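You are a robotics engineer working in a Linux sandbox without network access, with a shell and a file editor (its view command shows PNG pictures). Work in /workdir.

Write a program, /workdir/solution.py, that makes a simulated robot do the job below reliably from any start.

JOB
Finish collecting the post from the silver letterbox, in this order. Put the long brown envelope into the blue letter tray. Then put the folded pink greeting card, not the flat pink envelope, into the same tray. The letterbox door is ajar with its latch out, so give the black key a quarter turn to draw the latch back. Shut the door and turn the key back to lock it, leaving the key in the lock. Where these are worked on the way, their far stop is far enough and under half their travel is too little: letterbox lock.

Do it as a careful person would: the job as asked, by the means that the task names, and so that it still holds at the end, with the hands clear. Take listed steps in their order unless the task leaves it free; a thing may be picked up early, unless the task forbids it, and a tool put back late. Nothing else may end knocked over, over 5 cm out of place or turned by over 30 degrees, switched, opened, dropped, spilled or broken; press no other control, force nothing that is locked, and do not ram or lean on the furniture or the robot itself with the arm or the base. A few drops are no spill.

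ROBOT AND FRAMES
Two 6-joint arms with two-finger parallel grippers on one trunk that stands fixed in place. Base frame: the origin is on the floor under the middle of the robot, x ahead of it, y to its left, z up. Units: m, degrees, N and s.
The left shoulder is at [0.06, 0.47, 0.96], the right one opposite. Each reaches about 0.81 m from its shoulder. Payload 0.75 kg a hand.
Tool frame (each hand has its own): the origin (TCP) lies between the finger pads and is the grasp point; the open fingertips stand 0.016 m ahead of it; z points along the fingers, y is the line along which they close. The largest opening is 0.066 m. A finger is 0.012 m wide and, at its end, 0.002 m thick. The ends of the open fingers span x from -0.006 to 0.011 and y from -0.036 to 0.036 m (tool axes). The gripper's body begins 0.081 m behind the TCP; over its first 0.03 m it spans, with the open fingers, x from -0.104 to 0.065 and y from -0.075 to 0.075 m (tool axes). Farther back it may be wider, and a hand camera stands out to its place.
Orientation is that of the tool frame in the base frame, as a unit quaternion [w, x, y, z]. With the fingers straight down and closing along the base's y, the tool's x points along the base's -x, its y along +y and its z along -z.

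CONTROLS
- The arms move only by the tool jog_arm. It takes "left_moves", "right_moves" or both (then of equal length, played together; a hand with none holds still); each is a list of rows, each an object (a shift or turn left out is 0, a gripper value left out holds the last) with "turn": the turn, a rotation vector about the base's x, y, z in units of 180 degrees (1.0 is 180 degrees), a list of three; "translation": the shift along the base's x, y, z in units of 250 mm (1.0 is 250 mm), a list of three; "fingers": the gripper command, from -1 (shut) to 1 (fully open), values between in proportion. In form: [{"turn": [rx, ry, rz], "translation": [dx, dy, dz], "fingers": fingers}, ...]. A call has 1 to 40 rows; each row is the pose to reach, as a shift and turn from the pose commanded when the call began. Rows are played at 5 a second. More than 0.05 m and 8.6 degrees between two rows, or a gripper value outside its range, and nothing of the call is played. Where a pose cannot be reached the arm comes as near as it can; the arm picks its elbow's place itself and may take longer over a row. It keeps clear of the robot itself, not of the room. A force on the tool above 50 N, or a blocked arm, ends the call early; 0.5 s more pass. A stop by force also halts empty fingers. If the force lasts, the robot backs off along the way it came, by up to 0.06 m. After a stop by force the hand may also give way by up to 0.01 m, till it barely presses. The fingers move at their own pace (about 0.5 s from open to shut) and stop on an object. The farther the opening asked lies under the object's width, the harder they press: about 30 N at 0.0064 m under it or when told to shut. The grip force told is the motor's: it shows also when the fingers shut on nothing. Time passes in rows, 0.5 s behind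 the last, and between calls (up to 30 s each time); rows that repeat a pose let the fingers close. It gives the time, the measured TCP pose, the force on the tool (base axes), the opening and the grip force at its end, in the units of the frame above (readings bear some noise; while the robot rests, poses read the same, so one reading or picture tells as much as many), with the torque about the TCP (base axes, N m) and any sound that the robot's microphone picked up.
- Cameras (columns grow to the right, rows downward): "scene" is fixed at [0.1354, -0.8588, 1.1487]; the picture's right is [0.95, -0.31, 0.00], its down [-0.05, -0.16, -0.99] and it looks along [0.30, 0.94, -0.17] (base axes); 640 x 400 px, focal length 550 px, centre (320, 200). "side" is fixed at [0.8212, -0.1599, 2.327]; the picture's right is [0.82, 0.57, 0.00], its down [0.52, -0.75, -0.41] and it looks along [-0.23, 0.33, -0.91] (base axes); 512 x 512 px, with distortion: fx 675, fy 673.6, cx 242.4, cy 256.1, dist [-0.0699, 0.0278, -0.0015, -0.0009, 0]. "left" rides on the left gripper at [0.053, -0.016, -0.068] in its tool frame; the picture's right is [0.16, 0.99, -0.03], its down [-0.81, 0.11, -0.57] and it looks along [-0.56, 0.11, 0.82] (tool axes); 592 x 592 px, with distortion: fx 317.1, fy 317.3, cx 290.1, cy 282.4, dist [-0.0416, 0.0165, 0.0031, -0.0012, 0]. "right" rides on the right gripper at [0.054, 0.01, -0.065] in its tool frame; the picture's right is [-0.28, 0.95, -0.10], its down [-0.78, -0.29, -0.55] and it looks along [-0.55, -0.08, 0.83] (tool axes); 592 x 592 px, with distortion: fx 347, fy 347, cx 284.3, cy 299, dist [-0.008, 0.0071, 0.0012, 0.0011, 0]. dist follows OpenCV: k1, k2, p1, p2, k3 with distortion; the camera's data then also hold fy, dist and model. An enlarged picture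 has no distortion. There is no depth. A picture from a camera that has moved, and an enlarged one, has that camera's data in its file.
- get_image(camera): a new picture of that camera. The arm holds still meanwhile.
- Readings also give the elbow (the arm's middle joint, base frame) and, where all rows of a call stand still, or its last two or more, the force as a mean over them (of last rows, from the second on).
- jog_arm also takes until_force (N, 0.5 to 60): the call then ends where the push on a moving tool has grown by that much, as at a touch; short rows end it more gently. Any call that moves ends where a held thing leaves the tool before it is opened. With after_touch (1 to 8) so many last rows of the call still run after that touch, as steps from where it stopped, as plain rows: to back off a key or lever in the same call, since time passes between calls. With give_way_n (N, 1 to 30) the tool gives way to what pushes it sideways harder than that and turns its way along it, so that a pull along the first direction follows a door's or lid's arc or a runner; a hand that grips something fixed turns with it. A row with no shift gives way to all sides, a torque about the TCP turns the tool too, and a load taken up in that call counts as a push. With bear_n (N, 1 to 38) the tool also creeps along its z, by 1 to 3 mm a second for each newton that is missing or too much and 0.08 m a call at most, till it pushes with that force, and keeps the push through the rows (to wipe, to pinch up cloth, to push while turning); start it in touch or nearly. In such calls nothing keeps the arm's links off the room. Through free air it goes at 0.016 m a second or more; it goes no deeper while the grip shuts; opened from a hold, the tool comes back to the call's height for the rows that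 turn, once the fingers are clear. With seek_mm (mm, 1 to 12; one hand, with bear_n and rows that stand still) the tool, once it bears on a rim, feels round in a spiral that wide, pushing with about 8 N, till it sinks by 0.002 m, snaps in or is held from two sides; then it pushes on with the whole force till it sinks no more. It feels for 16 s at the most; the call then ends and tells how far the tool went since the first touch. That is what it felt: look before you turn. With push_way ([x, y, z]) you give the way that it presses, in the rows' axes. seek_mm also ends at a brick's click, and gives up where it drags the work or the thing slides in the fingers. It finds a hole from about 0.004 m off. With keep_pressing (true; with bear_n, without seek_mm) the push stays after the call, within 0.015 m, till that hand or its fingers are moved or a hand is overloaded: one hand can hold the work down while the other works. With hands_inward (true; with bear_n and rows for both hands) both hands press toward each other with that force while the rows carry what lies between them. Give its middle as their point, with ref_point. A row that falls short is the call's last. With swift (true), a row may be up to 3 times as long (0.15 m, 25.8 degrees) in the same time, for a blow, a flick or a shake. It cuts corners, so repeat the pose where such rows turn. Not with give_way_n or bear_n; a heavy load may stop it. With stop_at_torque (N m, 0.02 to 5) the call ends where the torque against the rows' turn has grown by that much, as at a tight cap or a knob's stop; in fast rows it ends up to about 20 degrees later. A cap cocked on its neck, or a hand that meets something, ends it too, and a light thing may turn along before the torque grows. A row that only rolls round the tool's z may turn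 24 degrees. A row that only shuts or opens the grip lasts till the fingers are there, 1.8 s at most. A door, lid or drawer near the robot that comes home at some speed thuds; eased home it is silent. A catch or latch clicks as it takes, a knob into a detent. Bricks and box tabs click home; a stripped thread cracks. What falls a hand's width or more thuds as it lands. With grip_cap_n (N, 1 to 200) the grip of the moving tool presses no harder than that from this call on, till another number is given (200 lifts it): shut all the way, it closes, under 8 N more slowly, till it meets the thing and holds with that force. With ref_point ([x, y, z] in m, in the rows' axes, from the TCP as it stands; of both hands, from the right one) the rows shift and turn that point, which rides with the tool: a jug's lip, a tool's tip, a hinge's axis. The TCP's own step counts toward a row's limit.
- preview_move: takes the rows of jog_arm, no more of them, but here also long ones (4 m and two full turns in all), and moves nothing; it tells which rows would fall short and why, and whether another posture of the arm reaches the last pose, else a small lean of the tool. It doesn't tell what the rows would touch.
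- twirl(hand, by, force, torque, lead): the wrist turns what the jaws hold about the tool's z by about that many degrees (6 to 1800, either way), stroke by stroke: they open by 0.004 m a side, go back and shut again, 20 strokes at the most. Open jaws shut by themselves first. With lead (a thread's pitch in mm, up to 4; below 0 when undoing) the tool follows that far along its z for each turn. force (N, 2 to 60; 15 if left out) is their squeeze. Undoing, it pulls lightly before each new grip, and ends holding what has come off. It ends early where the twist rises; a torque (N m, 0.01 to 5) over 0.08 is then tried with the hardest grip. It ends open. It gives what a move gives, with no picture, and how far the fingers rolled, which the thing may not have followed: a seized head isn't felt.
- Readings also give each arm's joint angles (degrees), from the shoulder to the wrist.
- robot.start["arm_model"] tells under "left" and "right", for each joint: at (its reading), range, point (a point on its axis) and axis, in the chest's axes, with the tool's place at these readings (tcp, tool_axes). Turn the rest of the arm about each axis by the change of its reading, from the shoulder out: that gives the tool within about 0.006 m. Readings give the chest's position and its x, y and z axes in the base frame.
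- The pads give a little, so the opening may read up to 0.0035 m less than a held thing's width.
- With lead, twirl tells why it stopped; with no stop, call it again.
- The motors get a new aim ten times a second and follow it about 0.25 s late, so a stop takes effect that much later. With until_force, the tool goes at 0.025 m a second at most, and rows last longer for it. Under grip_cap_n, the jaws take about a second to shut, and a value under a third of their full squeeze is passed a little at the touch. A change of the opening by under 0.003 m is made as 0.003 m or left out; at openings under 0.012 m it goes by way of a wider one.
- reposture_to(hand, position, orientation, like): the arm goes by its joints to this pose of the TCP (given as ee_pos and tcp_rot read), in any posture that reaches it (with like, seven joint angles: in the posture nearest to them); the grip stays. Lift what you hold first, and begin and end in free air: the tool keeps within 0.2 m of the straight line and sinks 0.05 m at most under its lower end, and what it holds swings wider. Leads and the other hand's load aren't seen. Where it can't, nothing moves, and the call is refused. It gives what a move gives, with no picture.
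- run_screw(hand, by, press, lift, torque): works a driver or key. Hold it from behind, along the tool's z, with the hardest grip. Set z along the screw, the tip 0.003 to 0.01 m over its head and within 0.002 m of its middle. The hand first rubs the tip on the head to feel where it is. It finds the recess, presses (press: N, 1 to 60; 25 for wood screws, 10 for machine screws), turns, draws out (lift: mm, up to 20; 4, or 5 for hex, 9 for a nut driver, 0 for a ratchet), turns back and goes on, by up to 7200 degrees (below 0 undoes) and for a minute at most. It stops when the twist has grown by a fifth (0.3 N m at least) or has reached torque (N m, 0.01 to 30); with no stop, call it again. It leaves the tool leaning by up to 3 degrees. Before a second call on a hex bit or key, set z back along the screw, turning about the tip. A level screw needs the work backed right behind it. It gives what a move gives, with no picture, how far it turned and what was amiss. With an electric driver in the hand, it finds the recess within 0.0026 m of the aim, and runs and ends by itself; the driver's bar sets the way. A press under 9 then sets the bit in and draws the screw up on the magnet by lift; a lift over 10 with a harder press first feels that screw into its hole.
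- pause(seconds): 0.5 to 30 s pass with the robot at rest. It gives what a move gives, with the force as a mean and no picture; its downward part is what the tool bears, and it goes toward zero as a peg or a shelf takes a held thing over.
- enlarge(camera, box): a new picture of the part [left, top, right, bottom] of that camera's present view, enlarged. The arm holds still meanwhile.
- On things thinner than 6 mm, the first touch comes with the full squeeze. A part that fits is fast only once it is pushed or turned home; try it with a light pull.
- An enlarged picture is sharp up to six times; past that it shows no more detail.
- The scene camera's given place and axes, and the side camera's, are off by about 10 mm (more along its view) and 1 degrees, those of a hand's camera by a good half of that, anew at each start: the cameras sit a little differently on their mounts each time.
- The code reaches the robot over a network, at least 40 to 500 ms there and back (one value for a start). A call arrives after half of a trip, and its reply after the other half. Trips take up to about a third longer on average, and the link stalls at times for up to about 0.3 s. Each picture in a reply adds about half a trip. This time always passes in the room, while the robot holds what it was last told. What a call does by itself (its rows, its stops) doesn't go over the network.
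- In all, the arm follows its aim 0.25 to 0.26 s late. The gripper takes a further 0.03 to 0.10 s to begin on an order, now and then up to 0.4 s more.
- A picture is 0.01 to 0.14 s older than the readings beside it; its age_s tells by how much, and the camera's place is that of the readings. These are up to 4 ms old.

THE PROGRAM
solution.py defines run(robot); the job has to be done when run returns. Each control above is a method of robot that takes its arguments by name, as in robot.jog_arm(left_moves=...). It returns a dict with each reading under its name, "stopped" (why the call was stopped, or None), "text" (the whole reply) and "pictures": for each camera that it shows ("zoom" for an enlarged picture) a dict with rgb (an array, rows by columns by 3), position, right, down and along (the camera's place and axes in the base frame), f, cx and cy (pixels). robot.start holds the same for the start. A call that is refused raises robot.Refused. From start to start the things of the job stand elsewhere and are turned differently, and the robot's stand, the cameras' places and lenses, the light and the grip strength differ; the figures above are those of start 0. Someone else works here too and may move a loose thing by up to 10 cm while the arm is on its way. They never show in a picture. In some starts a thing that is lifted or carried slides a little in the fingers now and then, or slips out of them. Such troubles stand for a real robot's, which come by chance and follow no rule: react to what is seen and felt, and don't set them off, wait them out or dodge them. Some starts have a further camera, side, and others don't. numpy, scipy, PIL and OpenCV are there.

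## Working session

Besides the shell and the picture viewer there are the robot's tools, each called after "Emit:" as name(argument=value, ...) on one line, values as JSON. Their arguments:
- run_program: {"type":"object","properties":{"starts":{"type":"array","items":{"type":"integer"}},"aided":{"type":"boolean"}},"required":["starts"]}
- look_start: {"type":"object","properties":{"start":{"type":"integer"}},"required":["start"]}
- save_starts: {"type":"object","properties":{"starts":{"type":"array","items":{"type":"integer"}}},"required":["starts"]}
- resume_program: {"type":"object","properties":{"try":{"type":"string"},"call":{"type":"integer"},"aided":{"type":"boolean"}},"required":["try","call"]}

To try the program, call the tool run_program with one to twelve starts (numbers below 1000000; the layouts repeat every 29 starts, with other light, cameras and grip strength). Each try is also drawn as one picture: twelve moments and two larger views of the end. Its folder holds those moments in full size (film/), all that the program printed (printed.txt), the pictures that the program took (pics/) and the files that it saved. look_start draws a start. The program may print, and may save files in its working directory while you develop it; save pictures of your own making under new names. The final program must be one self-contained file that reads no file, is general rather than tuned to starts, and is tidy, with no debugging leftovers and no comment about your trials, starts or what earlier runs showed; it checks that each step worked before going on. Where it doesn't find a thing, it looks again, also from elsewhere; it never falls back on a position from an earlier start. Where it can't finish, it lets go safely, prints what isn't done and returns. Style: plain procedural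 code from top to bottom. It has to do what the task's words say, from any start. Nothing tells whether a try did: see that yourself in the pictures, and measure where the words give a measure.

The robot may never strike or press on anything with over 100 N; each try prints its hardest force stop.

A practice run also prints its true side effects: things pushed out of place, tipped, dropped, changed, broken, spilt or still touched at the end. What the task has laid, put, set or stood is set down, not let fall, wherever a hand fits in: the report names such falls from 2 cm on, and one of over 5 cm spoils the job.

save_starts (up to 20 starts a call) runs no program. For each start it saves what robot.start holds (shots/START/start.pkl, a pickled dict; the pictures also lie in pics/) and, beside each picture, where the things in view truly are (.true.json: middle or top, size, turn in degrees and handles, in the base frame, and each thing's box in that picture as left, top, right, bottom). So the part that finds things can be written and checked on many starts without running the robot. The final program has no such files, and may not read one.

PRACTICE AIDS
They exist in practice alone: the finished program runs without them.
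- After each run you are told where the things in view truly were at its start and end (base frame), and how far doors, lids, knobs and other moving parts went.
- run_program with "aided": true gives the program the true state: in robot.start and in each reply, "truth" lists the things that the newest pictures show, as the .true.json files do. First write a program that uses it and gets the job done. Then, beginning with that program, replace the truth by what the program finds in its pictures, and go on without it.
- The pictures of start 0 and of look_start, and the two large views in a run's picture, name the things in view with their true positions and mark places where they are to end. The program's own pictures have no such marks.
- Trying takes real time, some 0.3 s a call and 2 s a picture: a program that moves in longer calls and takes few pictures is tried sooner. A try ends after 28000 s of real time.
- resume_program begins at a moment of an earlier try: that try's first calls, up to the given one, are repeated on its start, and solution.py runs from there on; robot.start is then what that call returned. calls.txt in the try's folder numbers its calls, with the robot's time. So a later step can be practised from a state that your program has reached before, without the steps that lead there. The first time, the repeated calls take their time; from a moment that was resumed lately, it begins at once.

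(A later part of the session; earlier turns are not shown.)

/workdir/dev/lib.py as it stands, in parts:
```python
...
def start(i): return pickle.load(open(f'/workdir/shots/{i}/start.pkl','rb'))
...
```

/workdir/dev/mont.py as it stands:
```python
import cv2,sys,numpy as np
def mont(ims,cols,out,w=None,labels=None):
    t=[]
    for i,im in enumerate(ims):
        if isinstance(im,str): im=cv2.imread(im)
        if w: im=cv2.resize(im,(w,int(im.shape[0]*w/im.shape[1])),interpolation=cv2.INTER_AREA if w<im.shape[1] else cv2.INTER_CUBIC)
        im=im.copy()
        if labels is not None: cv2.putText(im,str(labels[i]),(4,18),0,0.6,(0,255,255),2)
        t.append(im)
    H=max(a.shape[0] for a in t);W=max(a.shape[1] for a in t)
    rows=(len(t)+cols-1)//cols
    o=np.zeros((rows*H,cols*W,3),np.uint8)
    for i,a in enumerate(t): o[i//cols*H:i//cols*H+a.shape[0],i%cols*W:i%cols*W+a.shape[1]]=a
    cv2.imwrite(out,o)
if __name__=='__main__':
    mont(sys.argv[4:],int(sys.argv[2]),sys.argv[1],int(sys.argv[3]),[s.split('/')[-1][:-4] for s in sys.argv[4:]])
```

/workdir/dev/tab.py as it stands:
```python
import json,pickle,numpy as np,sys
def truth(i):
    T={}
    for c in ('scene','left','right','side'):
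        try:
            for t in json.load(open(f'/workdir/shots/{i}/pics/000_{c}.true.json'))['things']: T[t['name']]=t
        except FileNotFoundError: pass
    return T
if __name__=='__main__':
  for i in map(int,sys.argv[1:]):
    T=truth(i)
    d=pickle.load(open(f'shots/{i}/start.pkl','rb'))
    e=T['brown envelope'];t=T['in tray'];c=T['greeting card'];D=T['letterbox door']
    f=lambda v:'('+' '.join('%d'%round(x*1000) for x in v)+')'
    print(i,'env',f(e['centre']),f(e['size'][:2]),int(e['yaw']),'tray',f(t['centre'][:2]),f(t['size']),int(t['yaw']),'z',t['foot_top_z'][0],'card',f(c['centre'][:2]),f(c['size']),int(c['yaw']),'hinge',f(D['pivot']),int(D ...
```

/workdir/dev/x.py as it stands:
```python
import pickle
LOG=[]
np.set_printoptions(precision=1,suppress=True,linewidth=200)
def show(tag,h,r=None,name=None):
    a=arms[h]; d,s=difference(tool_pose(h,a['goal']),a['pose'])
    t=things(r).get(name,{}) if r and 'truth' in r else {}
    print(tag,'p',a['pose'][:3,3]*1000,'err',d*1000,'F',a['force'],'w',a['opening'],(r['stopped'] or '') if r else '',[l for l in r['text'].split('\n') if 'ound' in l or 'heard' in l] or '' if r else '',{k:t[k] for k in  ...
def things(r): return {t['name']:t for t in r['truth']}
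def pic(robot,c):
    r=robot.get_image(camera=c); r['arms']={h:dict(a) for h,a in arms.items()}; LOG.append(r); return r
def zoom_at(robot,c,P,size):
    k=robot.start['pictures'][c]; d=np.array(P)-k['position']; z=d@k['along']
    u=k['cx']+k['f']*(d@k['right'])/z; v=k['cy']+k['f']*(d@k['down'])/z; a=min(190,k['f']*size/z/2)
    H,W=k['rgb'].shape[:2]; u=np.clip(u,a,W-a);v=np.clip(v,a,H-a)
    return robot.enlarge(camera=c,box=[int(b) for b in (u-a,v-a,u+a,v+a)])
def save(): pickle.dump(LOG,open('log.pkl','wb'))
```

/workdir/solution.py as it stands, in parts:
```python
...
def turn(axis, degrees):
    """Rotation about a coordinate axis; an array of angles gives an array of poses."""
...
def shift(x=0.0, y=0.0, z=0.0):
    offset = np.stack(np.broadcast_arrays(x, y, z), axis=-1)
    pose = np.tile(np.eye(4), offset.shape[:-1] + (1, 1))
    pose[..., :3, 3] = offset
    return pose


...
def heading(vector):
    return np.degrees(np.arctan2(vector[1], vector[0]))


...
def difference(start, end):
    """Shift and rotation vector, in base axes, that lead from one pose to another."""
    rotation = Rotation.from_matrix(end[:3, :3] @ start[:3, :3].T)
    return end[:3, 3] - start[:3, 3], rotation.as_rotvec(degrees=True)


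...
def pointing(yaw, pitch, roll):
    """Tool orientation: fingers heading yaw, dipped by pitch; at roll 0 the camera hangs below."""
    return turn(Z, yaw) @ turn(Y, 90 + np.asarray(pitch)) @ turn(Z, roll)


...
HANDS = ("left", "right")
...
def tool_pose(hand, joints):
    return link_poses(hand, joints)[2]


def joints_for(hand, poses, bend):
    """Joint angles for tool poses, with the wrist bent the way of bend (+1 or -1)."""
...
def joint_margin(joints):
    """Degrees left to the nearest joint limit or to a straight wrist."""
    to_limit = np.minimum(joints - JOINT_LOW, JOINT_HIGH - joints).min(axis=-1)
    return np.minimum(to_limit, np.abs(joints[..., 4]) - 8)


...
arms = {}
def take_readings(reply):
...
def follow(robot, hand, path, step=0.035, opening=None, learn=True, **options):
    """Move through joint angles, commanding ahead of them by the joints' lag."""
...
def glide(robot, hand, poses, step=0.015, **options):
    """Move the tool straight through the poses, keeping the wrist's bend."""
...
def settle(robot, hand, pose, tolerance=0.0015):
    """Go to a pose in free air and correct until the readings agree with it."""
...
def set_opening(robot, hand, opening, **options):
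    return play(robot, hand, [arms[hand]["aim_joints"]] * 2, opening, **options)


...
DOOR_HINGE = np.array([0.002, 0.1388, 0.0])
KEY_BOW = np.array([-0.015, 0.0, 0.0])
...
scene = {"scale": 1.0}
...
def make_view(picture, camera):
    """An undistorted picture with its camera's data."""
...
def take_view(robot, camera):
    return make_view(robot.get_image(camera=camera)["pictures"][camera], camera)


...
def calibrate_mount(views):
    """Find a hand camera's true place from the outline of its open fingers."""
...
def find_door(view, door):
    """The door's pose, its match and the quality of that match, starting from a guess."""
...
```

```bash
cd /workdir && cat runs/009_start17/printed.txt | cut -c1-260; ls runs/009_start17 runs/009_start17/pics; python3 - <<'E'
import sys; sys.path.insert(0,'dev')
from tab import truth
for i in (17,4):
    T=truth(i)
    for k in ('letterbox lock','letterbox door','black key','letterbox'):
        print(T.get(k))
E
```

```text
up p [ 449.5  111.3 1055.5] err [-1.6  1.3  5.5] F [ 3.2 -1.9  6.3] w 0.066   
[-55.6  12.  116.6 -49.4 -51.4 -54.1]
1.0
0.9419844649258041 [527.9  53.4 898.3]
0.9379617175182834 [528.6  56.1 897. ]
at p [502.5  71.  896.9] err [-0.2  0.8 -0. ] F [-9.6 10.7  6.7] w 0.035   
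0.8916905391463608 [528.7  58.  897.3]
grip p [503.5  71.7 897.4] err [ 0.6 -0.6 -0.1] F [-7.1  7.2  4.6] w 0.0048   
     lock -0.0 door 24.7 box [[0.642, 0.134, 0.904], -85.0, 0] key out 0.0032 T [-0.08, -0.09, 0.06]
turn 30 p [505.2  72.5 899.2] err [2.4 0.5 0.4] F [-5.7  7.5  6. ] w 0.0068   
     lock 0.0 door 23.4 box [[0.642, 0.135, 0.905], -85.0, 1] key out 0.0022 T [-0.43, 0.33, 0.03]
turn 60 p [504.4  73.6 904.8] err [2.  2.4 5.1] F [  8.2 -10.4 -10.5] w 0.0109   
     lock 4.2 door 21.5 box [[0.634, 0.135, 0.905], -85.0, 1] key out 0.0022 T [-0.36, -0.11, 0.05]
turn 90 p [503.3  73.2 904.6] err [ 0. -0.  0.] F [ 0.5  0.1 -0.5] w 0.0 stopped in row 2 (left hand): the held thing left the tool; the commanded pose is now the measured one  
     lock 4.2 door 20.9 box [[0.626, 0.132, 0.906], -83.0, 3] key out 0.003 T [0.15, 0.18, -0.18]
swing 10 p [531.6  56.7 914.1] err [ 6.4  0.5 14.2] F [-7.9 14.4  8.5] w 0.0   
     lock 4.2 door 12.9 box [[0.633, 0.132, 0.904], -82.0, 0] key out 0.0022 T [0.08, 0.22, -0.21]
swing 20 p [555.7  44.5 916.8] err [ 5.3 -2.  17.3] F [-9.2 15.2 10. ] w 0.0   
     lock 4.2 door 6.2 box [[0.635, 0.129, 0.904], -80.0, 0] key out 0.003 T [0.06, 0.11, -0.23]
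swing 23 p [562.   40.8 917.7] err [ 3.7 -3.7 18.3] F [-10.9  16.7   9.7] w 0.0   
     lock 4.1 door 6.2 box [[0.638, 0.129, 0.904], -79.0, 0] key out 0.0022 T [0.07, 0.17, -0.31]
swing 25 p [567.1  38.1 917.9] err [ 3.5 -5.3 18.6] F [-12.3  16.3   9.8] w 0.0   
     lock 4.1 door 6.2 box [[0.641, 0.128, 0.904], -77.0, 0] key out 0.0032 T [0.06, 0.22, -0.34]
swing 27 p [571.4  36.8 918.4] err [ 2.4 -5.7 19.2] F [-12.9  16.5  10.3] w 0.0   
     lock 4.1 door 6.2 box [[0.644, 0.129, 0.904], -76.0, 0] key out 0.0032 T [-0.03, 0.2, -0.33]
swing 29 p [576.8  35.1 919. ] err [ 2.5 -6.6 19.8] F [-13.3  17.5  10.3] w 0.0   
     lock 4.1 door 6.2 box [[0.647, 0.13, 0.904], -75.0, 0] key out 0.0022 T [-0.01, 0.11, -0.36]
open p [578.9  39.1 917.9] err [ 4.6 -2.6 18.7] F [-10.4  13.9   9.2] w 0.0507   
     lock 4.1 door 6.2 box [[0.646, 0.117, 0.904], -70.0, 0] key out 0.0028 T [-0.1, -0.04, 0.01]
pause p [578.9  39.1 917.9] err [ 4.6 -2.6 18.7] F [-10.4  13.9   9.2] w 0.0507   
     lock 4.1 door 6.2 box [[0.646, 0.117, 0.904], -70.0, 0] key out 0.0028 T [-0.08, -0.02, 0.07]
grip p [577.3  36.2 918.7] err [ 3.  -5.5 19.5] F [-9.   9.4  7.9] w 0.0   
     lock 4.1 door 6.2 box [[0.648, 0.132, 0.904], -74.0, 0] key out 0.003 T [-0.06, -0.04, 0.3]
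turn 60 p [577.9  39.8 919.4] err [ 3.7 -3.1 20.6] F [ 5.4 -9.8  9.2] w 0.0   
     lock 4.1 door 6.2 box [[0.649, 0.131, 0.904], -73.0, 0] key out 0.0022 T [0.05, 0.03, -0.04]
turn 30 p [578.4  41.8 917.7] err [ 4.3 -2.  19.8] F [ 6.2 -8.3  8. ] w 0.0   
     lock 4.1 door 6.2 box [[0.649, 0.128, 0.904], -72.0, 0] key out 0.0022 T [0.1, -0.13, -0.1]
turn 0 p [579.2  43.5 913.4] err [ 5.1 -0.7 16.8] F [ 3.3 -4.8  7.5] w 0.0   
     lock 4.1 door 6.2 box [[0.649, 0.126, 0.904], -71.0, 0] key out 0.0022 T [0.07, -0.27, 0.2]
turn -8 p [579.3  43.4 911.9] err [ 5.2 -0.7 15.6] F [-1.3  1.4  7.4] w 0.0   
     lock 4.1 door 6.2 box [[0.649, 0.126, 0.904], -70.0, 0] key out 0.0028 T [0.05, -0.26, 0.18]
open p [575.3  39.6 905.1] err [ 1.2 -4.5  8.8] F [ 2.1 -5.9  3.5] w 0.0656  ['heard: thud'] 
     lock 1.7 door 22.7 box [[0.685, 0.144, 0.904], -65.0, 0] key out 0.0144 T [0.02, -0.19, 0.28]
back p [508.3  41.8 911.6] err [ 4.7 -3.1 13.7] F [ 11.4 -18.   -9.1] w 0.0656   
     lock 1.7 door 21.9 box [[0.685, 0.144, 0.904], -65.0, 0] key out 0.1545 T [-0.02, 0.39, -0.14]
runs/009_start17:
calls.txt
film
film.png
pics
printed.txt
solution.py

runs/009_start17/pics:
000_left.json
000_left.png
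000_right.json
000_right.png
000_scene.json
000_scene.png
000_side.json
000_side.png
004_left.json
004_left.png
008_left.json
008_left.png
011_left.json
011_left.png
016_left.json
016_left.png
017_zoom.json
017_zoom.png
022_left.json
022_left.png
023_zoom.json
023_zoom.png
032_left.json
032_left.png
033_zoom.json
033_zoom.png
035_left.json
035_left.png
036_zoom.json
036_zoom.png
047_left.json
047_left.png
048_zoom.json
048_zoom.png
049_zoom.json
049_zoom.png
{'name': 'letterbox lock', 'centre': [0.541, 0.066, 0.9], 'moves': 'turns', 'axis': [0.94, -0.34, 0.0], 'pivot': [0.53, 0.079, 0.9], 'now': 0.0, 'shut_open': [0.0, 90.0], 'box': [254, 316, 270, 340]}
{'name': 'letterbox door', 'centre': [0.558, 0.135, 0.895], 'handles': [[0.519, 0.083, 0.9]], 'moves': 'turns', 'axis': [0.0, 0.0, -1.0], 'pivot': [0.588, 0.22, 0.769], 'now': 25.0, 'shut_open': [0.0, 112.0], 'box': [248, 223, 306, 348]}
{'name': 'black key', 'centre': [0.528, 0.079, 0.9], 'size': [0.042, 0.025, 0.006], 'yaw': -20.0, 'tilt': 2, 'foot_top_z': [0.896, 0.904]}
None
{'name': 'letterbox lock', 'centre': [0.544, -0.013, 0.838], 'moves': 'turns', 'axis': [0.92, -0.4, 0.0], 'pivot': [0.535, 0.0, 0.838], 'now': 0.0, 'shut_open': [0.0, 90.0], 'box': [140, 246, 151, 263]}
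{'name': 'letterbox door', 'centre': [0.563, 0.05, 0.833], 'handles': [[0.524, 0.004, 0.838]], 'moves': 'turns', 'axis': [0.0, 0.0, -1.0], 'pivot': [0.596, 0.126, 0.717], 'now': 25.0, 'shut_open': [0.0, 112.0], 'box': [135, 225, 178, 290]}
{'name': 'black key', 'centre': [0.533, 0.001, 0.838], 'size': [0.039, 0.023, 0.005], 'yaw': -23.0, 'tilt': 2, 'foot_top_z': [0.835, 0.841], 'box': [156, 249, 165, 259]}
None
```

```bash
cd /workdir && cat > dev/e8.py <<'E'
def st(tag,h,r):
    T=things(r); L=T.get('letterbox lock',{}); K=T.get('black key',{})
    print(tag,'w',r[h+'_grip_width'],'gf',r[h+'_grip_force'],'lock',L.get('now'),'door',T['letterbox door']['now'],'keyz',K.get('foot_top_z'),'boxtilt',T.get('letterbox',{}).get('tilt'),'Tq',round(float(np.dot(r[h+'_wrist_torque'],L.get('axis',[1,0,0]))),2),r['stopped'] or '')
def run(robot):
    take_readings(robot.start); T=things(robot.start); h='left'
    s=scene['scale']=T['in tray']['size'][1]/0.3305; D=T['letterbox door']
    yaw=heading(np.array(D['pivot'])-D['handles'][0])-heading(DOOR_HINGE-KEY_BOW)
    door=shift(*D['handles'][0])@turn(Z,yaw)@shift(*(-KEY_BOW*s))
    V=[make_view(robot.start['pictures'][h],h)]
    def at(door,back=0,twist=0,swing=0):
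        return door@shift(*DOOR_HINGE*s)@turn(Z,swing)@shift(*-DOOR_HINGE*s)@turn(X,twist)@shift(*KEY_BOW*s)@pointing(0,0,-90)@shift(-0.0025,0,-0.010-back)
    follow(robot,h,[joints_for(h,shift(z=0.15)@at(door,0.06),-1)])
    glide(robot,h,at(door,0.05))
    V.append(take_view(robot,h)); calibrate_mount(V)
    door,m,q=find_door(V[-1],door)
    settle(robot,h,at(door,0.035)); door,m,q=find_door(take_view(robot,h),door)
    r=set_opening(robot,h,0.035)
    settle(robot,h,at(door))
    r=set_opening(robot,h,0); st('grip',h,r); pic(robot,h); zoom_at(robot,'side',D['handles'][0],0.15); zoom_at(robot,'scene',D['handles'][0],0.15)
    for a in (-10,-20,-30,-15,0,10,20,30,40,50):
        r=glide(robot,h,at(door,0,a),learn=False); st(f'turn {a}',h,r)
        if a in (-30,30,50): pic(robot,h); zoom_at(robot,'scene',D['handles'][0],0.15)
        if r['stopped']: break
E
cat src/p1* src/p2* src/p3* dev/x.py dev/e8.py > solution.py
```

```text
(no output)
```

Emit:
run_program(starts=[17,4], aided=true)

```text
start 17: the program ran to its end; ended at 30 s after 28 calls; force stops 0; side effects: key is still touched; letter was dropped, not set down; brown envelope was let fall 12 cm into its place; picture: runs/010_start17/film.png
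truly, at the start (base frame, m): brown envelope middle [0.65, 0.167, 1.058], turned -85.0 degrees; in tray middle [0.621, 0.439, 0.784], turned -103.0 degrees; greeting card middle [0.349, -0.098, 0.828], turned -117.0 degrees; letterbox lock middle [0.541, 0.066, 0.9], turned to 0.0 degrees (shut 0.0, open 90.0); letterbox door middle [0.558, 0.135, 0.895], turned to 25.0 degrees (shut 0.0, open 112.0); black key middle [0.528, 0.079, 0.9], turned -20.0 degrees
truly, at the end (base frame, m): brown envelope middle [0.587, 0.161, 1.06], turned -85.0 degrees; in tray middle [0.621, 0.439, 0.784], turned -103.0 degrees; greeting card middle [0.349, -0.098, 0.828], turned -117.0 degrees; letterbox lock middle [0.54, 0.059, 0.896], turned to 1.9 degrees (shut 0.0, open 90.0); letterbox door middle [0.544, 0.129, 0.892], turned to 15.7 degrees (shut 0.0, open 112.0); black key middle [0.525, 0.07, 0.895], turned -11.0 degrees; letterbox middle [0.614, 0.135, 0.907], turned -83.0 degrees; kitchen roll middle [0.715, -0.14, 0.869], turned 179.0 degrees; rubber stamp middle [0.852, -0.144, 0.791], turned -91.0 degrees
truly, parts that move: letterbox lock turns from 0 (shut) to 90 (open) degrees: 0 at the start, 0 to 1.9 on the way, 1.9 at the end; letterbox door turns from 0 (shut) to 112 (open) degrees: 25 at the start, 15.7 to 25.2 on the way, 15.7 at the end
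grip w 0.0048 gf 25.6 lock 0.0 door 24.7 keyz [0.897, 0.904] boxtilt 0 Tq -0.12 
turn -10 w 0.0048 gf 25.8 lock 0.0 door 24.6 keyz [0.895, 0.905] boxtilt 0 Tq 0.13 
turn -20 w 0.0051 gf 26.1 lock 0.0 door 24.6 keyz [0.894, 0.907] boxtilt 0 Tq 0.27 
turn -30 w 0.0071 gf 26.3 lock -0.0 door 24.9 keyz [0.894, 0.907] boxtilt 0 Tq 0.58 
turn -15 w 0.0048 gf 25.9 lock -0.0 door 24.1 keyz [0.894, 0.906] boxtilt 0 Tq 0.05 
turn 0 w 0.0048 gf 26.3 lock 0.0 door 24.7 keyz [0.898, 0.904] boxtilt 0 Tq -0.1 
turn 10 w 0.0048 gf 26.1 lock 0.0 door 24.2 keyz [0.895, 0.905] boxtilt 0 Tq -0.09 
turn 20 w 0.0051 gf 26.4 lock 0.0 door 23.8 keyz [0.892, 0.906] boxtilt 1 Tq -0.36 
turn 30 w 0.0071 gf 25.5 lock 0.1 door 25.2 keyz [0.894, 0.907] boxtilt 0 Tq -0.45 
turn 40 w 0.0092 gf 26.0 lock 0.1 door 23.0 keyz [0.892, 0.907] boxtilt 1 Tq -0.61 
turn 50 w 0.0109 gf 25.9 lock 1.9 door 18.5 keyz [0.888, 0.905] boxtilt 3 Tq -0.67

start 4: the program ran to its end; ended at 33 s after 29 calls; force stops 0; side effects: key is still touched; picture: runs/010_start4/film.png
truly, at the start (base frame, m): brown envelope middle [0.651, 0.073, 0.984], turned -88.0 degrees; in tray middle [0.555, 0.415, 0.731], turned 137.0 degrees; greeting card middle [0.47, -0.213, 0.772], turned 74.0 degrees; letterbox lock middle [0.544, -0.013, 0.838], turned to 0.0 degrees (shut 0.0, open 90.0); letterbox door middle [0.563, 0.05, 0.833], turned to 25.0 degrees (shut 0.0, open 112.0); black key middle [0.533, 0.001, 0.838], turned -23.0 degrees
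truly, at the end (base frame, m): brown envelope middle [0.638, 0.072, 0.984], turned -88.0 degrees; in tray middle [0.555, 0.415, 0.731], turned 137.0 degrees; greeting card middle [0.47, -0.213, 0.772], turned 74.0 degrees; letterbox lock middle [0.545, -0.013, 0.833], turned to 35.9 degrees (shut 0.0, open 90.0); letterbox door middle [0.562, 0.048, 0.833], turned to 22.2 degrees (shut 0.0, open 112.0); black key middle [0.533, -0.002, 0.837], turned -22.0 degrees; letterbox middle [0.637, 0.043, 0.842], turned -89.0 degrees; kitchen roll middle [0.777, 0.062, 0.804], turned 159.0 degrees; pen pot middle [0.694, 0.234, 0.745], turned -59.0 degrees; rubber stamp middle [0.827, -0.113, 0.737], turned -132.0 degrees; ink pad middle [0.647, -0.314, 0.707], turned -71.0 degrees
truly, parts that move: letterbox lock turns from 0 (shut) to 90 (open) degrees: 0 at the start, 0 to 35.9 on the way, 35.9 at the end; letterbox door turns from 0 (shut) to 112 (open) degrees: 25 at the start, 21.6 to 25.2 on the way, 22.2 at the end
grip w 0.0046 gf 24.8 lock 0.0 door 24.8 keyz [0.835, 0.841] boxtilt 0 Tq 0.07 
turn -10 w 0.0046 gf 24.7 lock 0.0 door 24.9 keyz [0.834, 0.843] boxtilt 0 Tq 0.0 
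turn -20 w 0.0049 gf 24.8 lock -0.0 door 25.2 keyz [0.833, 0.844] boxtilt 0 Tq 0.22 
turn -30 w 0.0059 gf 25.3 lock -0.0 door 25.1 keyz [0.832, 0.845] boxtilt 0 Tq 0.38 
turn -15 w 0.0046 gf 25.4 lock -0.0 door 23.1 keyz [0.833, 0.844] boxtilt 0 Tq 0.03 
turn 0 w 0.0046 gf 24.8 lock 0.0 door 21.6 keyz [0.833, 0.84] boxtilt 1 Tq -0.12 
turn 10 w 0.0046 gf 25.0 lock 0.0 door 23.6 keyz [0.834, 0.843] boxtilt 0 Tq -0.02 
turn 20 w 0.0046 gf 24.8 lock 5.7 door 23.0 keyz [0.832, 0.844] boxtilt 0 Tq -0.2 
turn 30 w 0.0046 gf 24.9 lock 15.4 door 22.6 keyz [0.83, 0.846] boxtilt 1 Tq -0.15 
turn 40 w 0.0046 gf 25.3 lock 25.7 door 22.5 keyz [0.828, 0.847] boxtilt 1 Tq -0.14 
turn 50 w 0.0046 gf 25.2 lock 35.8 door 22.2 keyz [0.827, 0.848] boxtilt 1 Tq -0.23
```

```bash
cd /workdir
cat > dev/e9.py <<'E'
def run(robot):
    take_readings(robot.start); T=things(robot.start)
    s=scene['scale']=T['in tray']['size'][1]/0.3305; D=T['letterbox door']
    yaw=heading(np.array(D['pivot'])-D['handles'][0])-heading(DOOR_HINGE-KEY_BOW)
    door=shift(*D['handles'][0])@turn(Z,yaw)@shift(*(-KEY_BOW*s))
    def at(door,back=0,twist=0,swing=0):
        return door@shift(*DOOR_HINGE*s)@turn(Z,swing)@shift(*-DOOR_HINGE*s)@turn(X,twist)@shift(*KEY_BOW*s)@pointing(0,0,-90)@shift(-0.0025,0,-0.012-back)
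    P=np.array([at(door,0.05),at(door),at(door,0,30),at(door,0,60)])
    m,h,b=max((joint_margin(joints_for(h,P,b)).min(),h,b) for h in HANDS for b in (-1,))
    print(h,b,round(m))
    V=[make_view(robot.start['pictures'][h],h)]
    follow(robot,h,[joints_for(h,shift(z=0.15)@at(door,0.06),b)])
    glide(robot,h,at(door,0.06))
    V.append(take_view(robot,h)); calibrate_mount(V)
    door,m,q=find_door(V[-1],door)
    settle(robot,h,at(door,0.035)); door,m,q=find_door(take_view(robot,h),door)
    r=set_opening(robot,h,0.035)
    settle(robot,h,at(door)); pic(robot,h)
    r=set_opening(robot,h,0); pic(robot,h); print('gf',r[h+'_grip_force'])
    for a in (0,10,20,30,40,50):
        r=glide(robot,h,at(door,0,a),learn=False)
        T=things(r); L=T.get('letterbox lock',{})
        print(a,'w',round(r[h+'_grip_width']*1000,1),'L',L.get('now'),'D',T['letterbox door']['now'],'t',T.get('letterbox',{}).get('tilt'),'Tq',round(float(np.dot(r[h+'_wrist_torque'],door[:3,0])),2),end=' | ')
        if r['stopped'] or r[h+'_grip_width']>0.008: break
    pic(robot,h); save()
E
cat src/p1* src/p2* src/p3* dev/x.py dev/e9.py > solution.py
```

```text
(no output)
```

Emit:
run_program(starts=[46,75,33,1,5,7,9,13], aided=true)

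```text
start 46: the program ran to its end; ended at 24 s after 22 calls; force stops 0; side effects: key is still touched; picture: runs/011_start46/film.png
truly, at the start (base frame, m): brown envelope middle [0.65, 0.167, 1.058], turned -85.0 degrees; in tray middle [0.621, 0.439, 0.784], turned -103.0 degrees; greeting card middle [0.348, -0.097, 0.829], turned -117.0 degrees; letterbox lock middle [0.541, 0.066, 0.9], turned to 0.0 degrees (shut 0.0, open 90.0); letterbox door middle [0.558, 0.135, 0.895], turned to 25.0 degrees (shut 0.0, open 112.0); black key middle [0.528, 0.079, 0.9], turned -20.0 degrees
truly, at the end (base frame, m): brown envelope middle [0.65, 0.166, 1.058], turned -84.0 degrees; in tray middle [0.621, 0.439, 0.784], turned -103.0 degrees; greeting card middle [0.348, -0.097, 0.829], turned -117.0 degrees; letterbox lock middle [0.54, 0.066, 0.895], turned to 40.9 degrees (shut 0.0, open 90.0); letterbox door middle [0.556, 0.133, 0.895], turned to 25.6 degrees (shut 0.0, open 112.0); black key middle [0.526, 0.078, 0.901], turned -21.0 degrees; letterbox middle [0.642, 0.133, 0.904], turned -84.0 degrees; kitchen roll middle [0.715, -0.14, 0.869], turned 179.0 degrees; rubber stamp middle [0.852, -0.144, 0.791], turned -91.0 degrees
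truly, parts that move: letterbox lock turns from 0 (shut) to 90 (open) degrees: 0 at the start, 0 to 40.9 on the way, 40.9 at the end; letterbox door turns from 0 (shut) to 112 (open) degrees: 25 at the start, 24.8 to 25.7 on the way, 25.6 at the end
left -1 28
gf 33.1
0 w 4.8 L 0.0 D 25.0 t 0 Tq -0.05 | 10 w 4.8 L 1.4 D 25.1 t 0 Tq -0.17 | 20 w 4.8 L 11.1 D 25.3 t 0 Tq -0.16 | 30 w 4.8 L 21.0 D 25.3 t 0 Tq -0.08 | 40 w 4.8 L 31.2 D 25.4 t 0 Tq -0.03 | 50 w 4.8 L 40.7 D 25.7 t 0 Tq -0.08 |

start 75: the program ran to its end; ended at 27 s after 18 calls; force stops 0; side effects: key is still touched; letterbox door does not stay where it was left; picture: runs/011_start75/film.png
truly, at the start (base frame, m): brown envelope middle [0.65, 0.167, 1.058], turned -85.0 degrees; in tray middle [0.621, 0.439, 0.784], turned -103.0 degrees; greeting card middle [0.349, -0.098, 0.829], turned -117.0 degrees; letterbox lock middle [0.541, 0.066, 0.9], turned to 0.0 degrees (shut 0.0, open 90.0); letterbox door middle [0.558, 0.135, 0.895], turned to 25.0 degrees (shut 0.0, open 112.0); black key middle [0.528, 0.079, 0.9], turned -20.0 degrees
truly, at the end (base frame, m): brown envelope middle [0.654, 0.169, 1.058], turned -86.0 degrees; in tray middle [0.621, 0.439, 0.784], turned -103.0 degrees; greeting card middle [0.349, -0.098, 0.829], turned -117.0 degrees; letterbox lock middle [0.544, 0.07, 0.896], turned to 31.8 degrees (shut 0.0, open 90.0); letterbox door middle [0.56, 0.137, 0.895], turned to 24.0 degrees (shut 0.0, open 112.0); black key middle [0.529, 0.082, 0.9], turned -19.0 degrees; letterbox middle [0.644, 0.135, 0.904], turned -86.0 degrees; kitchen roll middle [0.715, -0.14, 0.869], turned 179.0 degrees; rubber stamp middle [0.852, -0.144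, 0.791], turned -91.0 degrees
truly, parts that move: letterbox lock turns from 0 (shut) to 90 (open) degrees: 0 at the start, 0 to 31.8 on the way, 31.8 at the end; letterbox door turns from 0 (shut) to 112 (open) degrees: 25 at the start, 23.5 to 25 on the way, 24 at the end
left -1 28
gf 33.2
0 w 4.7 L 0.0 D 24.5 t 0 Tq -0.04 | 10 w 4.7 L 0.0 D 24.0 t 1 Tq -0.14 | 20 w 4.9 L 1.6 D 25.0 t 0 Tq -0.31 | 30 w 4.9 L 11.7 D 24.0 t 0 Tq -0.27 | 40 w 4.9 L 21.7 D 23.5 t 0 Tq -0.28 | 50 w 4.9 L 31.5 D 23.8 t 0 Tq -0.31 |

start 33: the program ran to its end; ended at 68 s after 36 calls; force stops 0; side effects: none; picture: runs/011_start33/film.png
truly, at the start (base frame, m): brown envelope middle [0.651, 0.073, 0.984], turned -88.0 degrees; in tray middle [0.555, 0.415, 0.731], turned 137.0 degrees; greeting card middle [0.47, -0.213, 0.772], turned 74.0 degrees; letterbox lock middle [0.544, -0.012, 0.838], turned to 0.0 degrees (shut 0.0, open 90.0); letterbox door middle [0.563, 0.05, 0.833], turned to 25.0 degrees (shut 0.0, open 112.0); black key middle [0.533, 0.001, 0.838], turned -23.0 degrees
truly, at the end (base frame, m): brown envelope middle [0.651, 0.073, 0.984], turned -88.0 degrees; in tray middle [0.555, 0.415, 0.731], turned 137.0 degrees; greeting card middle [0.47, -0.213, 0.772], turned 74.0 degrees; letterbox lock middle [0.544, -0.012, 0.838], turned to 0.0 degrees (shut 0.0, open 90.0); letterbox door middle [0.563, 0.05, 0.833], turned to 25.0 degrees (shut 0.0, open 112.0); pen pot middle [0.694, 0.234, 0.745], turned -59.0 degrees; kitchen roll middle [0.777, 0.062, 0.804], turned 159.0 degrees; letterbox middle [0.642, 0.044, 0.842], turned -88.0 degrees; black key middle [0.533, 0.001, 0.838], turned -23.0 degrees
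truly, parts that move: letterbox lock turns from 0 (shut) to 90 (open) degrees: 0 at the start, 0 to 0 on the way, 0 at the end; letterbox door turns from 0 (shut) to 112 (open) degrees: 25 at the start, 25 to 25 on the way, 25 at the end
left -1 12
gf 25.7
0 w 0.0 L 0.0 D 25.0 t 0 Tq 0.13 | 10 w 0.0 L 0.0 D 25.0 t 0 Tq 0.16 | 20 w 0.0 L 0.0 D 25.0 t 0 Tq 0.12 | 30 w 0.0 L 0.0 D 25.0 t 0 Tq 0.15 | 40 w 0.0 L 0.0 D 25.0 t 0 Tq 0.1 | 50 w 0.0 L 0.0 D 25.0 t 0 Tq 0.19 |

start 1: the program ran to its end; ended at 32 s after 23 calls; force stops 0; side effects: key tipped; key is still touched; picture: runs/011_start1/film.png
truly, at the start (base frame, m): brown envelope middle [0.663, -0.139, 1.042], turned -96.0 degrees; in tray middle [0.472, 0.233, 0.773], turned 60.0 degrees; greeting card middle [0.385, -0.301, 0.817], turned -12.0 degrees; letterbox lock middle [0.538, -0.216, 0.887], turned to 0.0 degrees (shut 0.0, open 90.0); letterbox door middle [0.567, -0.153, 0.882], turned to 25.0 degrees (shut 0.0, open 112.0); black key middle [0.528, -0.2, 0.887], turned -31.0 degrees; letterbox middle [0.649, -0.169, 0.891], turned -96.0 degrees
truly, at the end (base frame, m): brown envelope middle [0.668, -0.144, 1.042], turned -92.0 degrees; in tray middle [0.472, 0.233, 0.773], turned 60.0 degrees; greeting card middle [0.385, -0.301, 0.817], turned -12.0 degrees; letterbox lock middle [0.538, -0.219, 0.885], turned to 18.5 degrees (shut 0.0, open 90.0); letterbox door middle [0.566, -0.156, 0.882], turned to 26.1 degrees (shut 0.0, open 112.0); black key middle [0.527, -0.203, 0.887], turned -31.0 degrees; letterbox middle [0.65, -0.171, 0.891], turned -94.0 degrees; rubber stamp middle [0.689, -0.392, 0.78], turned -140.0 degrees; pen pot middle [0.77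, -0.007, 0.787], turned 31.0 degrees; ink pad middle [0.548, -0.572, 0.748], turned -104.0 degrees
truly, parts that move: letterbox lock turns from 0 (shut) to 90 (open) degrees: 0 at the start, 0 to 18.5 on the way, 18.5 at the end; letterbox door turns from 0 (shut) to 112 (open) degrees: 25 at the start, 24.5 to 27.6 on the way, 26.1 at the end
right -1 11
gf 32.8
0 w 4.7 L 0.0 D 27.6 t 2 Tq -0.03 | 10 w 4.7 L 0.0 D 24.5 t 0 Tq -0.11 | 20 w 5.0 L 0.0 D 26.5 t 2 Tq -0.4 | 30 w 6.5 L 0.1 D 24.8 t 0 Tq -0.59 | 40 w 6.8 L 9.3 D 26.6 t 1 Tq -0.56 | 50 w 6.8 L 18.2 D 26.2 t 0 Tq -0.6 |

start 5: the program ran to its end; ended at 20 s after 18 calls; force stops 0; side effects: key is still touched; picture: runs/011_start5/film.png
truly, at the start (base frame, m): brown envelope middle [0.66, 0.051, 0.965], turned -87.0 degrees; in tray middle [0.394, 0.347, 0.715], turned -154.0 degrees; greeting card middle [0.488, -0.205, 0.755], turned 130.0 degrees; letterbox lock middle [0.556, -0.035, 0.821], turned to 0.0 degrees (shut 0.0, open 90.0); letterbox door middle [0.574, 0.027, 0.816], turned to 25.0 degrees (shut 0.0, open 112.0); black key middle [0.545, -0.023, 0.821], turned -22.0 degrees
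truly, at the end (base frame, m): brown envelope middle [0.656, 0.052, 0.966], turned -88.0 degrees; in tray middle [0.394, 0.347, 0.715], turned -154.0 degrees; greeting card middle [0.488, -0.205, 0.755], turned 130.0 degrees; letterbox lock middle [0.556, -0.034, 0.815], turned to 40.5 degrees (shut 0.0, open 90.0); letterbox door middle [0.572, 0.027, 0.816], turned to 24.0 degrees (shut 0.0, open 112.0); black key middle [0.544, -0.023, 0.82], turned -23.0 degrees; letterbox middle [0.649, 0.023, 0.825], turned -87.0 degrees; desk calendar middle [0.821, 0.04, 0.75], turned 68.0 degrees; rubber stamp middle [0.818, -0.17, 0.721], turned -101.0 degrees; kitchen roll middle [0.748, 0.273, 0.788], turned 149.0 degrees; ink pad middle [0.686, -0.366, 0.691], turned -109.0 degrees
truly, parts that move: letterbox lock turns from 0 (shut) to 90 (open) degrees: 0 at the start, 0 to 40.5 on the way, 40.5 at the end; letterbox door turns from 0 (shut) to 112 (open) degrees: 25 at the start, 24 to 25 on the way, 24 at the end
left -1 6
gf 26.0
0 w 4.3 L 0.0 D 24.5 t 0 Tq 0.02 | 10 w 4.3 L 1.7 D 24.8 t 0 Tq -0.12 | 20 w 4.3 L 11.5 D 24.6 t 0 Tq -0.06 | 30 w 4.3 L 21.0 D 24.4 t 0 Tq -0.1 | 40 w 4.3 L 30.8 D 24.4 t 0 Tq -0.12 | 50 w 4.3 L 40.5 D 24.0 t 1 Tq -0.07 |

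start 7: the program ran to its end; ended at 45 s after 28 calls; force stops 0; side effects: key is still touched; picture: runs/011_start7/film.png
truly, at the start (base frame, m): brown envelope middle [0.617, 0.094, 0.929], turned -85.0 degrees; in tray middle [0.424, 0.383, 0.69], turned -68.0 degrees; greeting card middle [0.399, -0.038, 0.728], turned -110.0 degrees; letterbox lock middle [0.521, 0.008, 0.792], turned to 0.0 degrees (shut 0.0, open 90.0); letterbox door middle [0.536, 0.068, 0.787], turned to 25.0 degrees (shut 0.0, open 112.0); black key middle [0.51, 0.019, 0.791], turned -20.0 degrees; letterbox middle [0.611, 0.068, 0.795], turned -85.0 degrees
truly, at the end (base frame, m): brown envelope middle [0.608, 0.094, 0.931], turned -84.0 degrees; in tray middle [0.424, 0.383, 0.69], turned -68.0 degrees; greeting card middle [0.409, -0.047, 0.728], turned -109.0 degrees; letterbox lock middle [0.526, 0.006, 0.786], turned to 37.1 degrees (shut 0.0, open 90.0); letterbox door middle [0.536, 0.066, 0.786], turned to 20.8 degrees (shut 0.0, open 112.0); black key middle [0.513, 0.015, 0.789], turned -16.0 degrees; letterbox middle [0.605, 0.067, 0.796], turned -85.0 degrees; desk calendar middle [0.787, -0.032, 0.719], turned 171.0 degrees; kitchen roll middle [0.725, 0.227, 0.766], turned -5.0 degrees; rubber stamp middle [0.762, -0.162, 0.696], turned -34.0 degrees; ink pad middle [0.631, -0.307, 0.667], turned -107.0 degrees
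truly, parts that move: letterbox lock turns from 0 (shut) to 90 (open) degrees: 0 at the start, 0 to 37.1 on the way, 37.1 at the end; letterbox door turns from 0 (shut) to 112 (open) degrees: 25 at the start, 20.5 to 25 on the way, 20.8 at the end
left -1 7
gf 31.7
0 w 3.9 L 0.0 D 21.6 t 0 Tq -0.04 | 10 w 3.9 L 0.0 D 22.0 t 0 Tq -0.18 | 20 w 3.9 L 5.0 D 20.5 t 3 Tq -0.07 | 30 w 3.9 L 18.0 D 21.9 t 0 Tq -0.06 | 40 w 3.9 L 28.5 D 21.6 t 0 Tq -0.1 | 50 w 3.9 L 37.1 D 21.2 t 1 Tq -0.1 |

start 9: the program ran to its end; ended at 27 s after 19 calls; force stops 0; side effects: key is still touched; picture: runs/011_start9/film.png
truly, at the start (base frame, m): brown envelope middle [0.626, 0.03, 0.943], turned -90.0 degrees; in tray middle [0.419, 0.305, 0.701], turned -82.0 degrees; greeting card middle [0.412, -0.146, 0.74], turned -32.0 degrees; letterbox lock middle [0.521, -0.048, 0.804], turned to 0.0 degrees (shut 0.0, open 90.0); letterbox door middle [0.542, 0.011, 0.799], turned to 25.0 degrees (shut 0.0, open 112.0); black key middle [0.511, -0.035, 0.803], turned -25.0 degrees; letterbox middle [0.617, 0.004, 0.806], turned -90.0 degrees
truly, at the end (base frame, m): brown envelope middle [0.614, 0.03, 0.945], turned -90.0 degrees; in tray middle [0.419, 0.305, 0.701], turned -82.0 degrees; greeting card middle [0.412, -0.146, 0.74], turned -32.0 degrees; letterbox lock middle [0.521, -0.048, 0.797], turned to 37.5 degrees (shut 0.0, open 90.0); letterbox door middle [0.538, 0.01, 0.797], turned to 23.1 degrees (shut 0.0, open 112.0); black key middle [0.509, -0.037, 0.801], turned -26.0 degrees; letterbox middle [0.611, 0.004, 0.808], turned -90.0 degrees; pen pot middle [0.733, -0.052, 0.716], turned -174.0 degrees; rubber stamp middle [0.752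, -0.195, 0.707], turned -121.0 degrees; kitchen roll middle [0.79, 0.178, 0.782], turned 74.0 degrees; ink pad middle [0.553, -0.399, 0.677], turned -56.0 degrees
truly, parts that move: letterbox lock turns from 0 (shut) to 90 (open) degrees: 0 at the start, 0 to 37.5 on the way, 37.5 at the end; letterbox door turns from 0 (shut) to 112 (open) degrees: 25 at the start, 23.1 to 25.2 on the way, 23.1 at the end
left -1 5
gf 30.9
0 w 4.1 L 0.0 D 25.2 t 0 Tq 0.04 | 10 w 4.1 L 0.0 D 25.1 t 0 Tq -0.16 | 20 w 4.0 L 8.2 D 24.8 t 0 Tq -0.08 | 30 w 4.1 L 18.2 D 24.2 t 1 Tq -0.16 | 40 w 4.1 L 28.0 D 23.7 t 2 Tq -0.13 | 50 w 4.1 L 37.2 D 23.3 t 2 Tq -0.15 |

start 13: the program ran to its end; ended at 22 s after 21 calls; force stops 0; side effects: key is still touched; picture: runs/011_start13/film.png
truly, at the start (base frame, m): brown envelope middle [0.636, 0.047, 0.986], turned -89.0 degrees; in tray middle [0.453, 0.402, 0.732], turned 167.0 degrees; greeting card middle [0.251, -0.246, 0.773], turned -144.0 degrees; letterbox lock middle [0.527, -0.038, 0.84], turned to 0.0 degrees (shut 0.0, open 90.0); letterbox door middle [0.548, 0.024, 0.835], turned to 25.0 degrees (shut 0.0, open 112.0); black key middle [0.516, -0.025, 0.839], turned -24.0 degrees
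truly, at the end (base frame, m): brown envelope middle [0.628, 0.047, 0.987], turned -89.0 degrees; in tray middle [0.453, 0.402, 0.732], turned 167.0 degrees; greeting card middle [0.251, -0.246, 0.773], turned -144.0 degrees; letterbox lock middle [0.528, -0.038, 0.834], turned to 35.9 degrees (shut 0.0, open 90.0); letterbox door middle [0.546, 0.023, 0.833], turned to 23.0 degrees (shut 0.0, open 112.0); black key middle [0.516, -0.026, 0.838], turned -25.0 degrees; letterbox middle [0.622, 0.018, 0.844], turned -89.0 degrees; kitchen roll middle [0.793, 0.025, 0.807], turned -74.0 degrees; rubber stamp middle [0.784, -0.259, 0.738], turned -125.0 degrees; ink pad middle [0.539, -0.396, 0.708], turned -75.0 degrees
truly, parts that move: letterbox lock turns from 0 (shut) to 90 (open) degrees: 0 at the start, 0 to 35.9 on the way, 35.9 at the end; letterbox door turns from 0 (shut) to 112 (open) degrees: 25 at the start, 23 to 25 on the way, 23 at the end
left -1 12
gf 27.4
0 w 4.3 L 0.4 D 24.7 t 0 Tq -0.05 | 10 w 4.3 L 0.4 D 24.2 t 0 Tq -0.02 | 20 w 4.3 L 6.9 D 24.4 t 0 Tq -0.21 | 30 w 4.3 L 16.5 D 23.4 t 0 Tq -0.22 | 40 w 4.3 L 26.0 D 23.2 t 2 Tq -0.1 | 50 w 4.3 L 35.7 D 23.0 t 2 Tq -0.09 |
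```

```bash
cd /workdir
ls runs/011_start33/pics; python3 dev/mont.py tmp/m.png 3 500 runs/011_start33/pics/0*_left.png
cat > dev/e10.py <<'E'
def run(robot):
    take_readings(robot.start); T=things(robot.start)
    s=scene['scale']=T['in tray']['size'][1]/0.3305; D=T['letterbox door']
    yaw=heading(np.array(D['pivot'])-D['handles'][0])-heading(DOOR_HINGE-KEY_BOW)
    door=shift(*D['handles'][0])@turn(Z,yaw)@shift(*(-KEY_BOW*s))
    def at(door,back=0,twist=0,swing=0):
        return door@shift(*DOOR_HINGE*s)@turn(Z,swing)@shift(*-DOOR_HINGE*s)@turn(X,twist)@shift(*KEY_BOW*s)@pointing(0,0,-90)@shift(-0.0025,0,-0.013-back)
    P=np.array([at(door,0.05),at(door),at(door,0,30),at(door,0,60)])
    m,h,b=max((joint_margin(joints_for(h,P,b)).min(),h,b) for h in HANDS for b in (-1,))
    V=[make_view(robot.start['pictures'][h],h)]
    follow(robot,h,[joints_for(h,shift(z=0.15)@at(door,0.06),b)])
    glide(robot,h,at(door,0.06))
    V.append(take_view(robot,h)); calibrate_mount(V)
    door,m,q=find_door(V[-1],door)
    settle(robot,h,at(door,0.035)); door,m,q=find_door(take_view(robot,h),door)
    r=set_opening(robot,h,0.035)
    settle(robot,h,at(door),0.001); pic(robot,h)
    r=set_opening(robot,h,0); pic(robot,h); print('gf',r[h+'_grip_force'])
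    def st(a,sw):
        r=glide(robot,h,shift(z=0.0005)@at(door,0,a,sw),learn=False)
        T=things(r); L=T.get('letterbox lock',{}); e=difference(tool_pose(h,arms[h]['goal']),arms[h]['pose'])[0]@door[:3,:3]*1000
        print(a,sw,'w',round(r[h+'_grip_width']*1000,1),'L',L.get('now'),'D',T['letterbox door']['now'],'t',T.get('letterbox',{}).get('tilt'),'Tq',round(float(np.dot(r[h+'_wrist_torque'],door[:3,0])),2),e,L.get('pivot'))
        return r['stopped'] or r[h+'_grip_width']>0.014
    st(0,0); st(0,7); st(0,14)
    for a in (15,30,40,45,50,55,60,65,70,80,90):
        if st(a,14): break
        if a in (40,60,80): pic(robot,h)
    pic(robot,h); save()
E
cat src/p1* src/p2* src/p3* dev/x.py dev/e10.py > solution.py
```

```text
000_left.json
000_left.png
000_right.json
000_right.png
000_scene.json
000_scene.png
000_side.json
000_side.png
005_left.json
005_left.png
019_left.json
019_left.png
031_left.json
031_left.png
034_left.json
034_left.png
046_left.json
046_left.png
```

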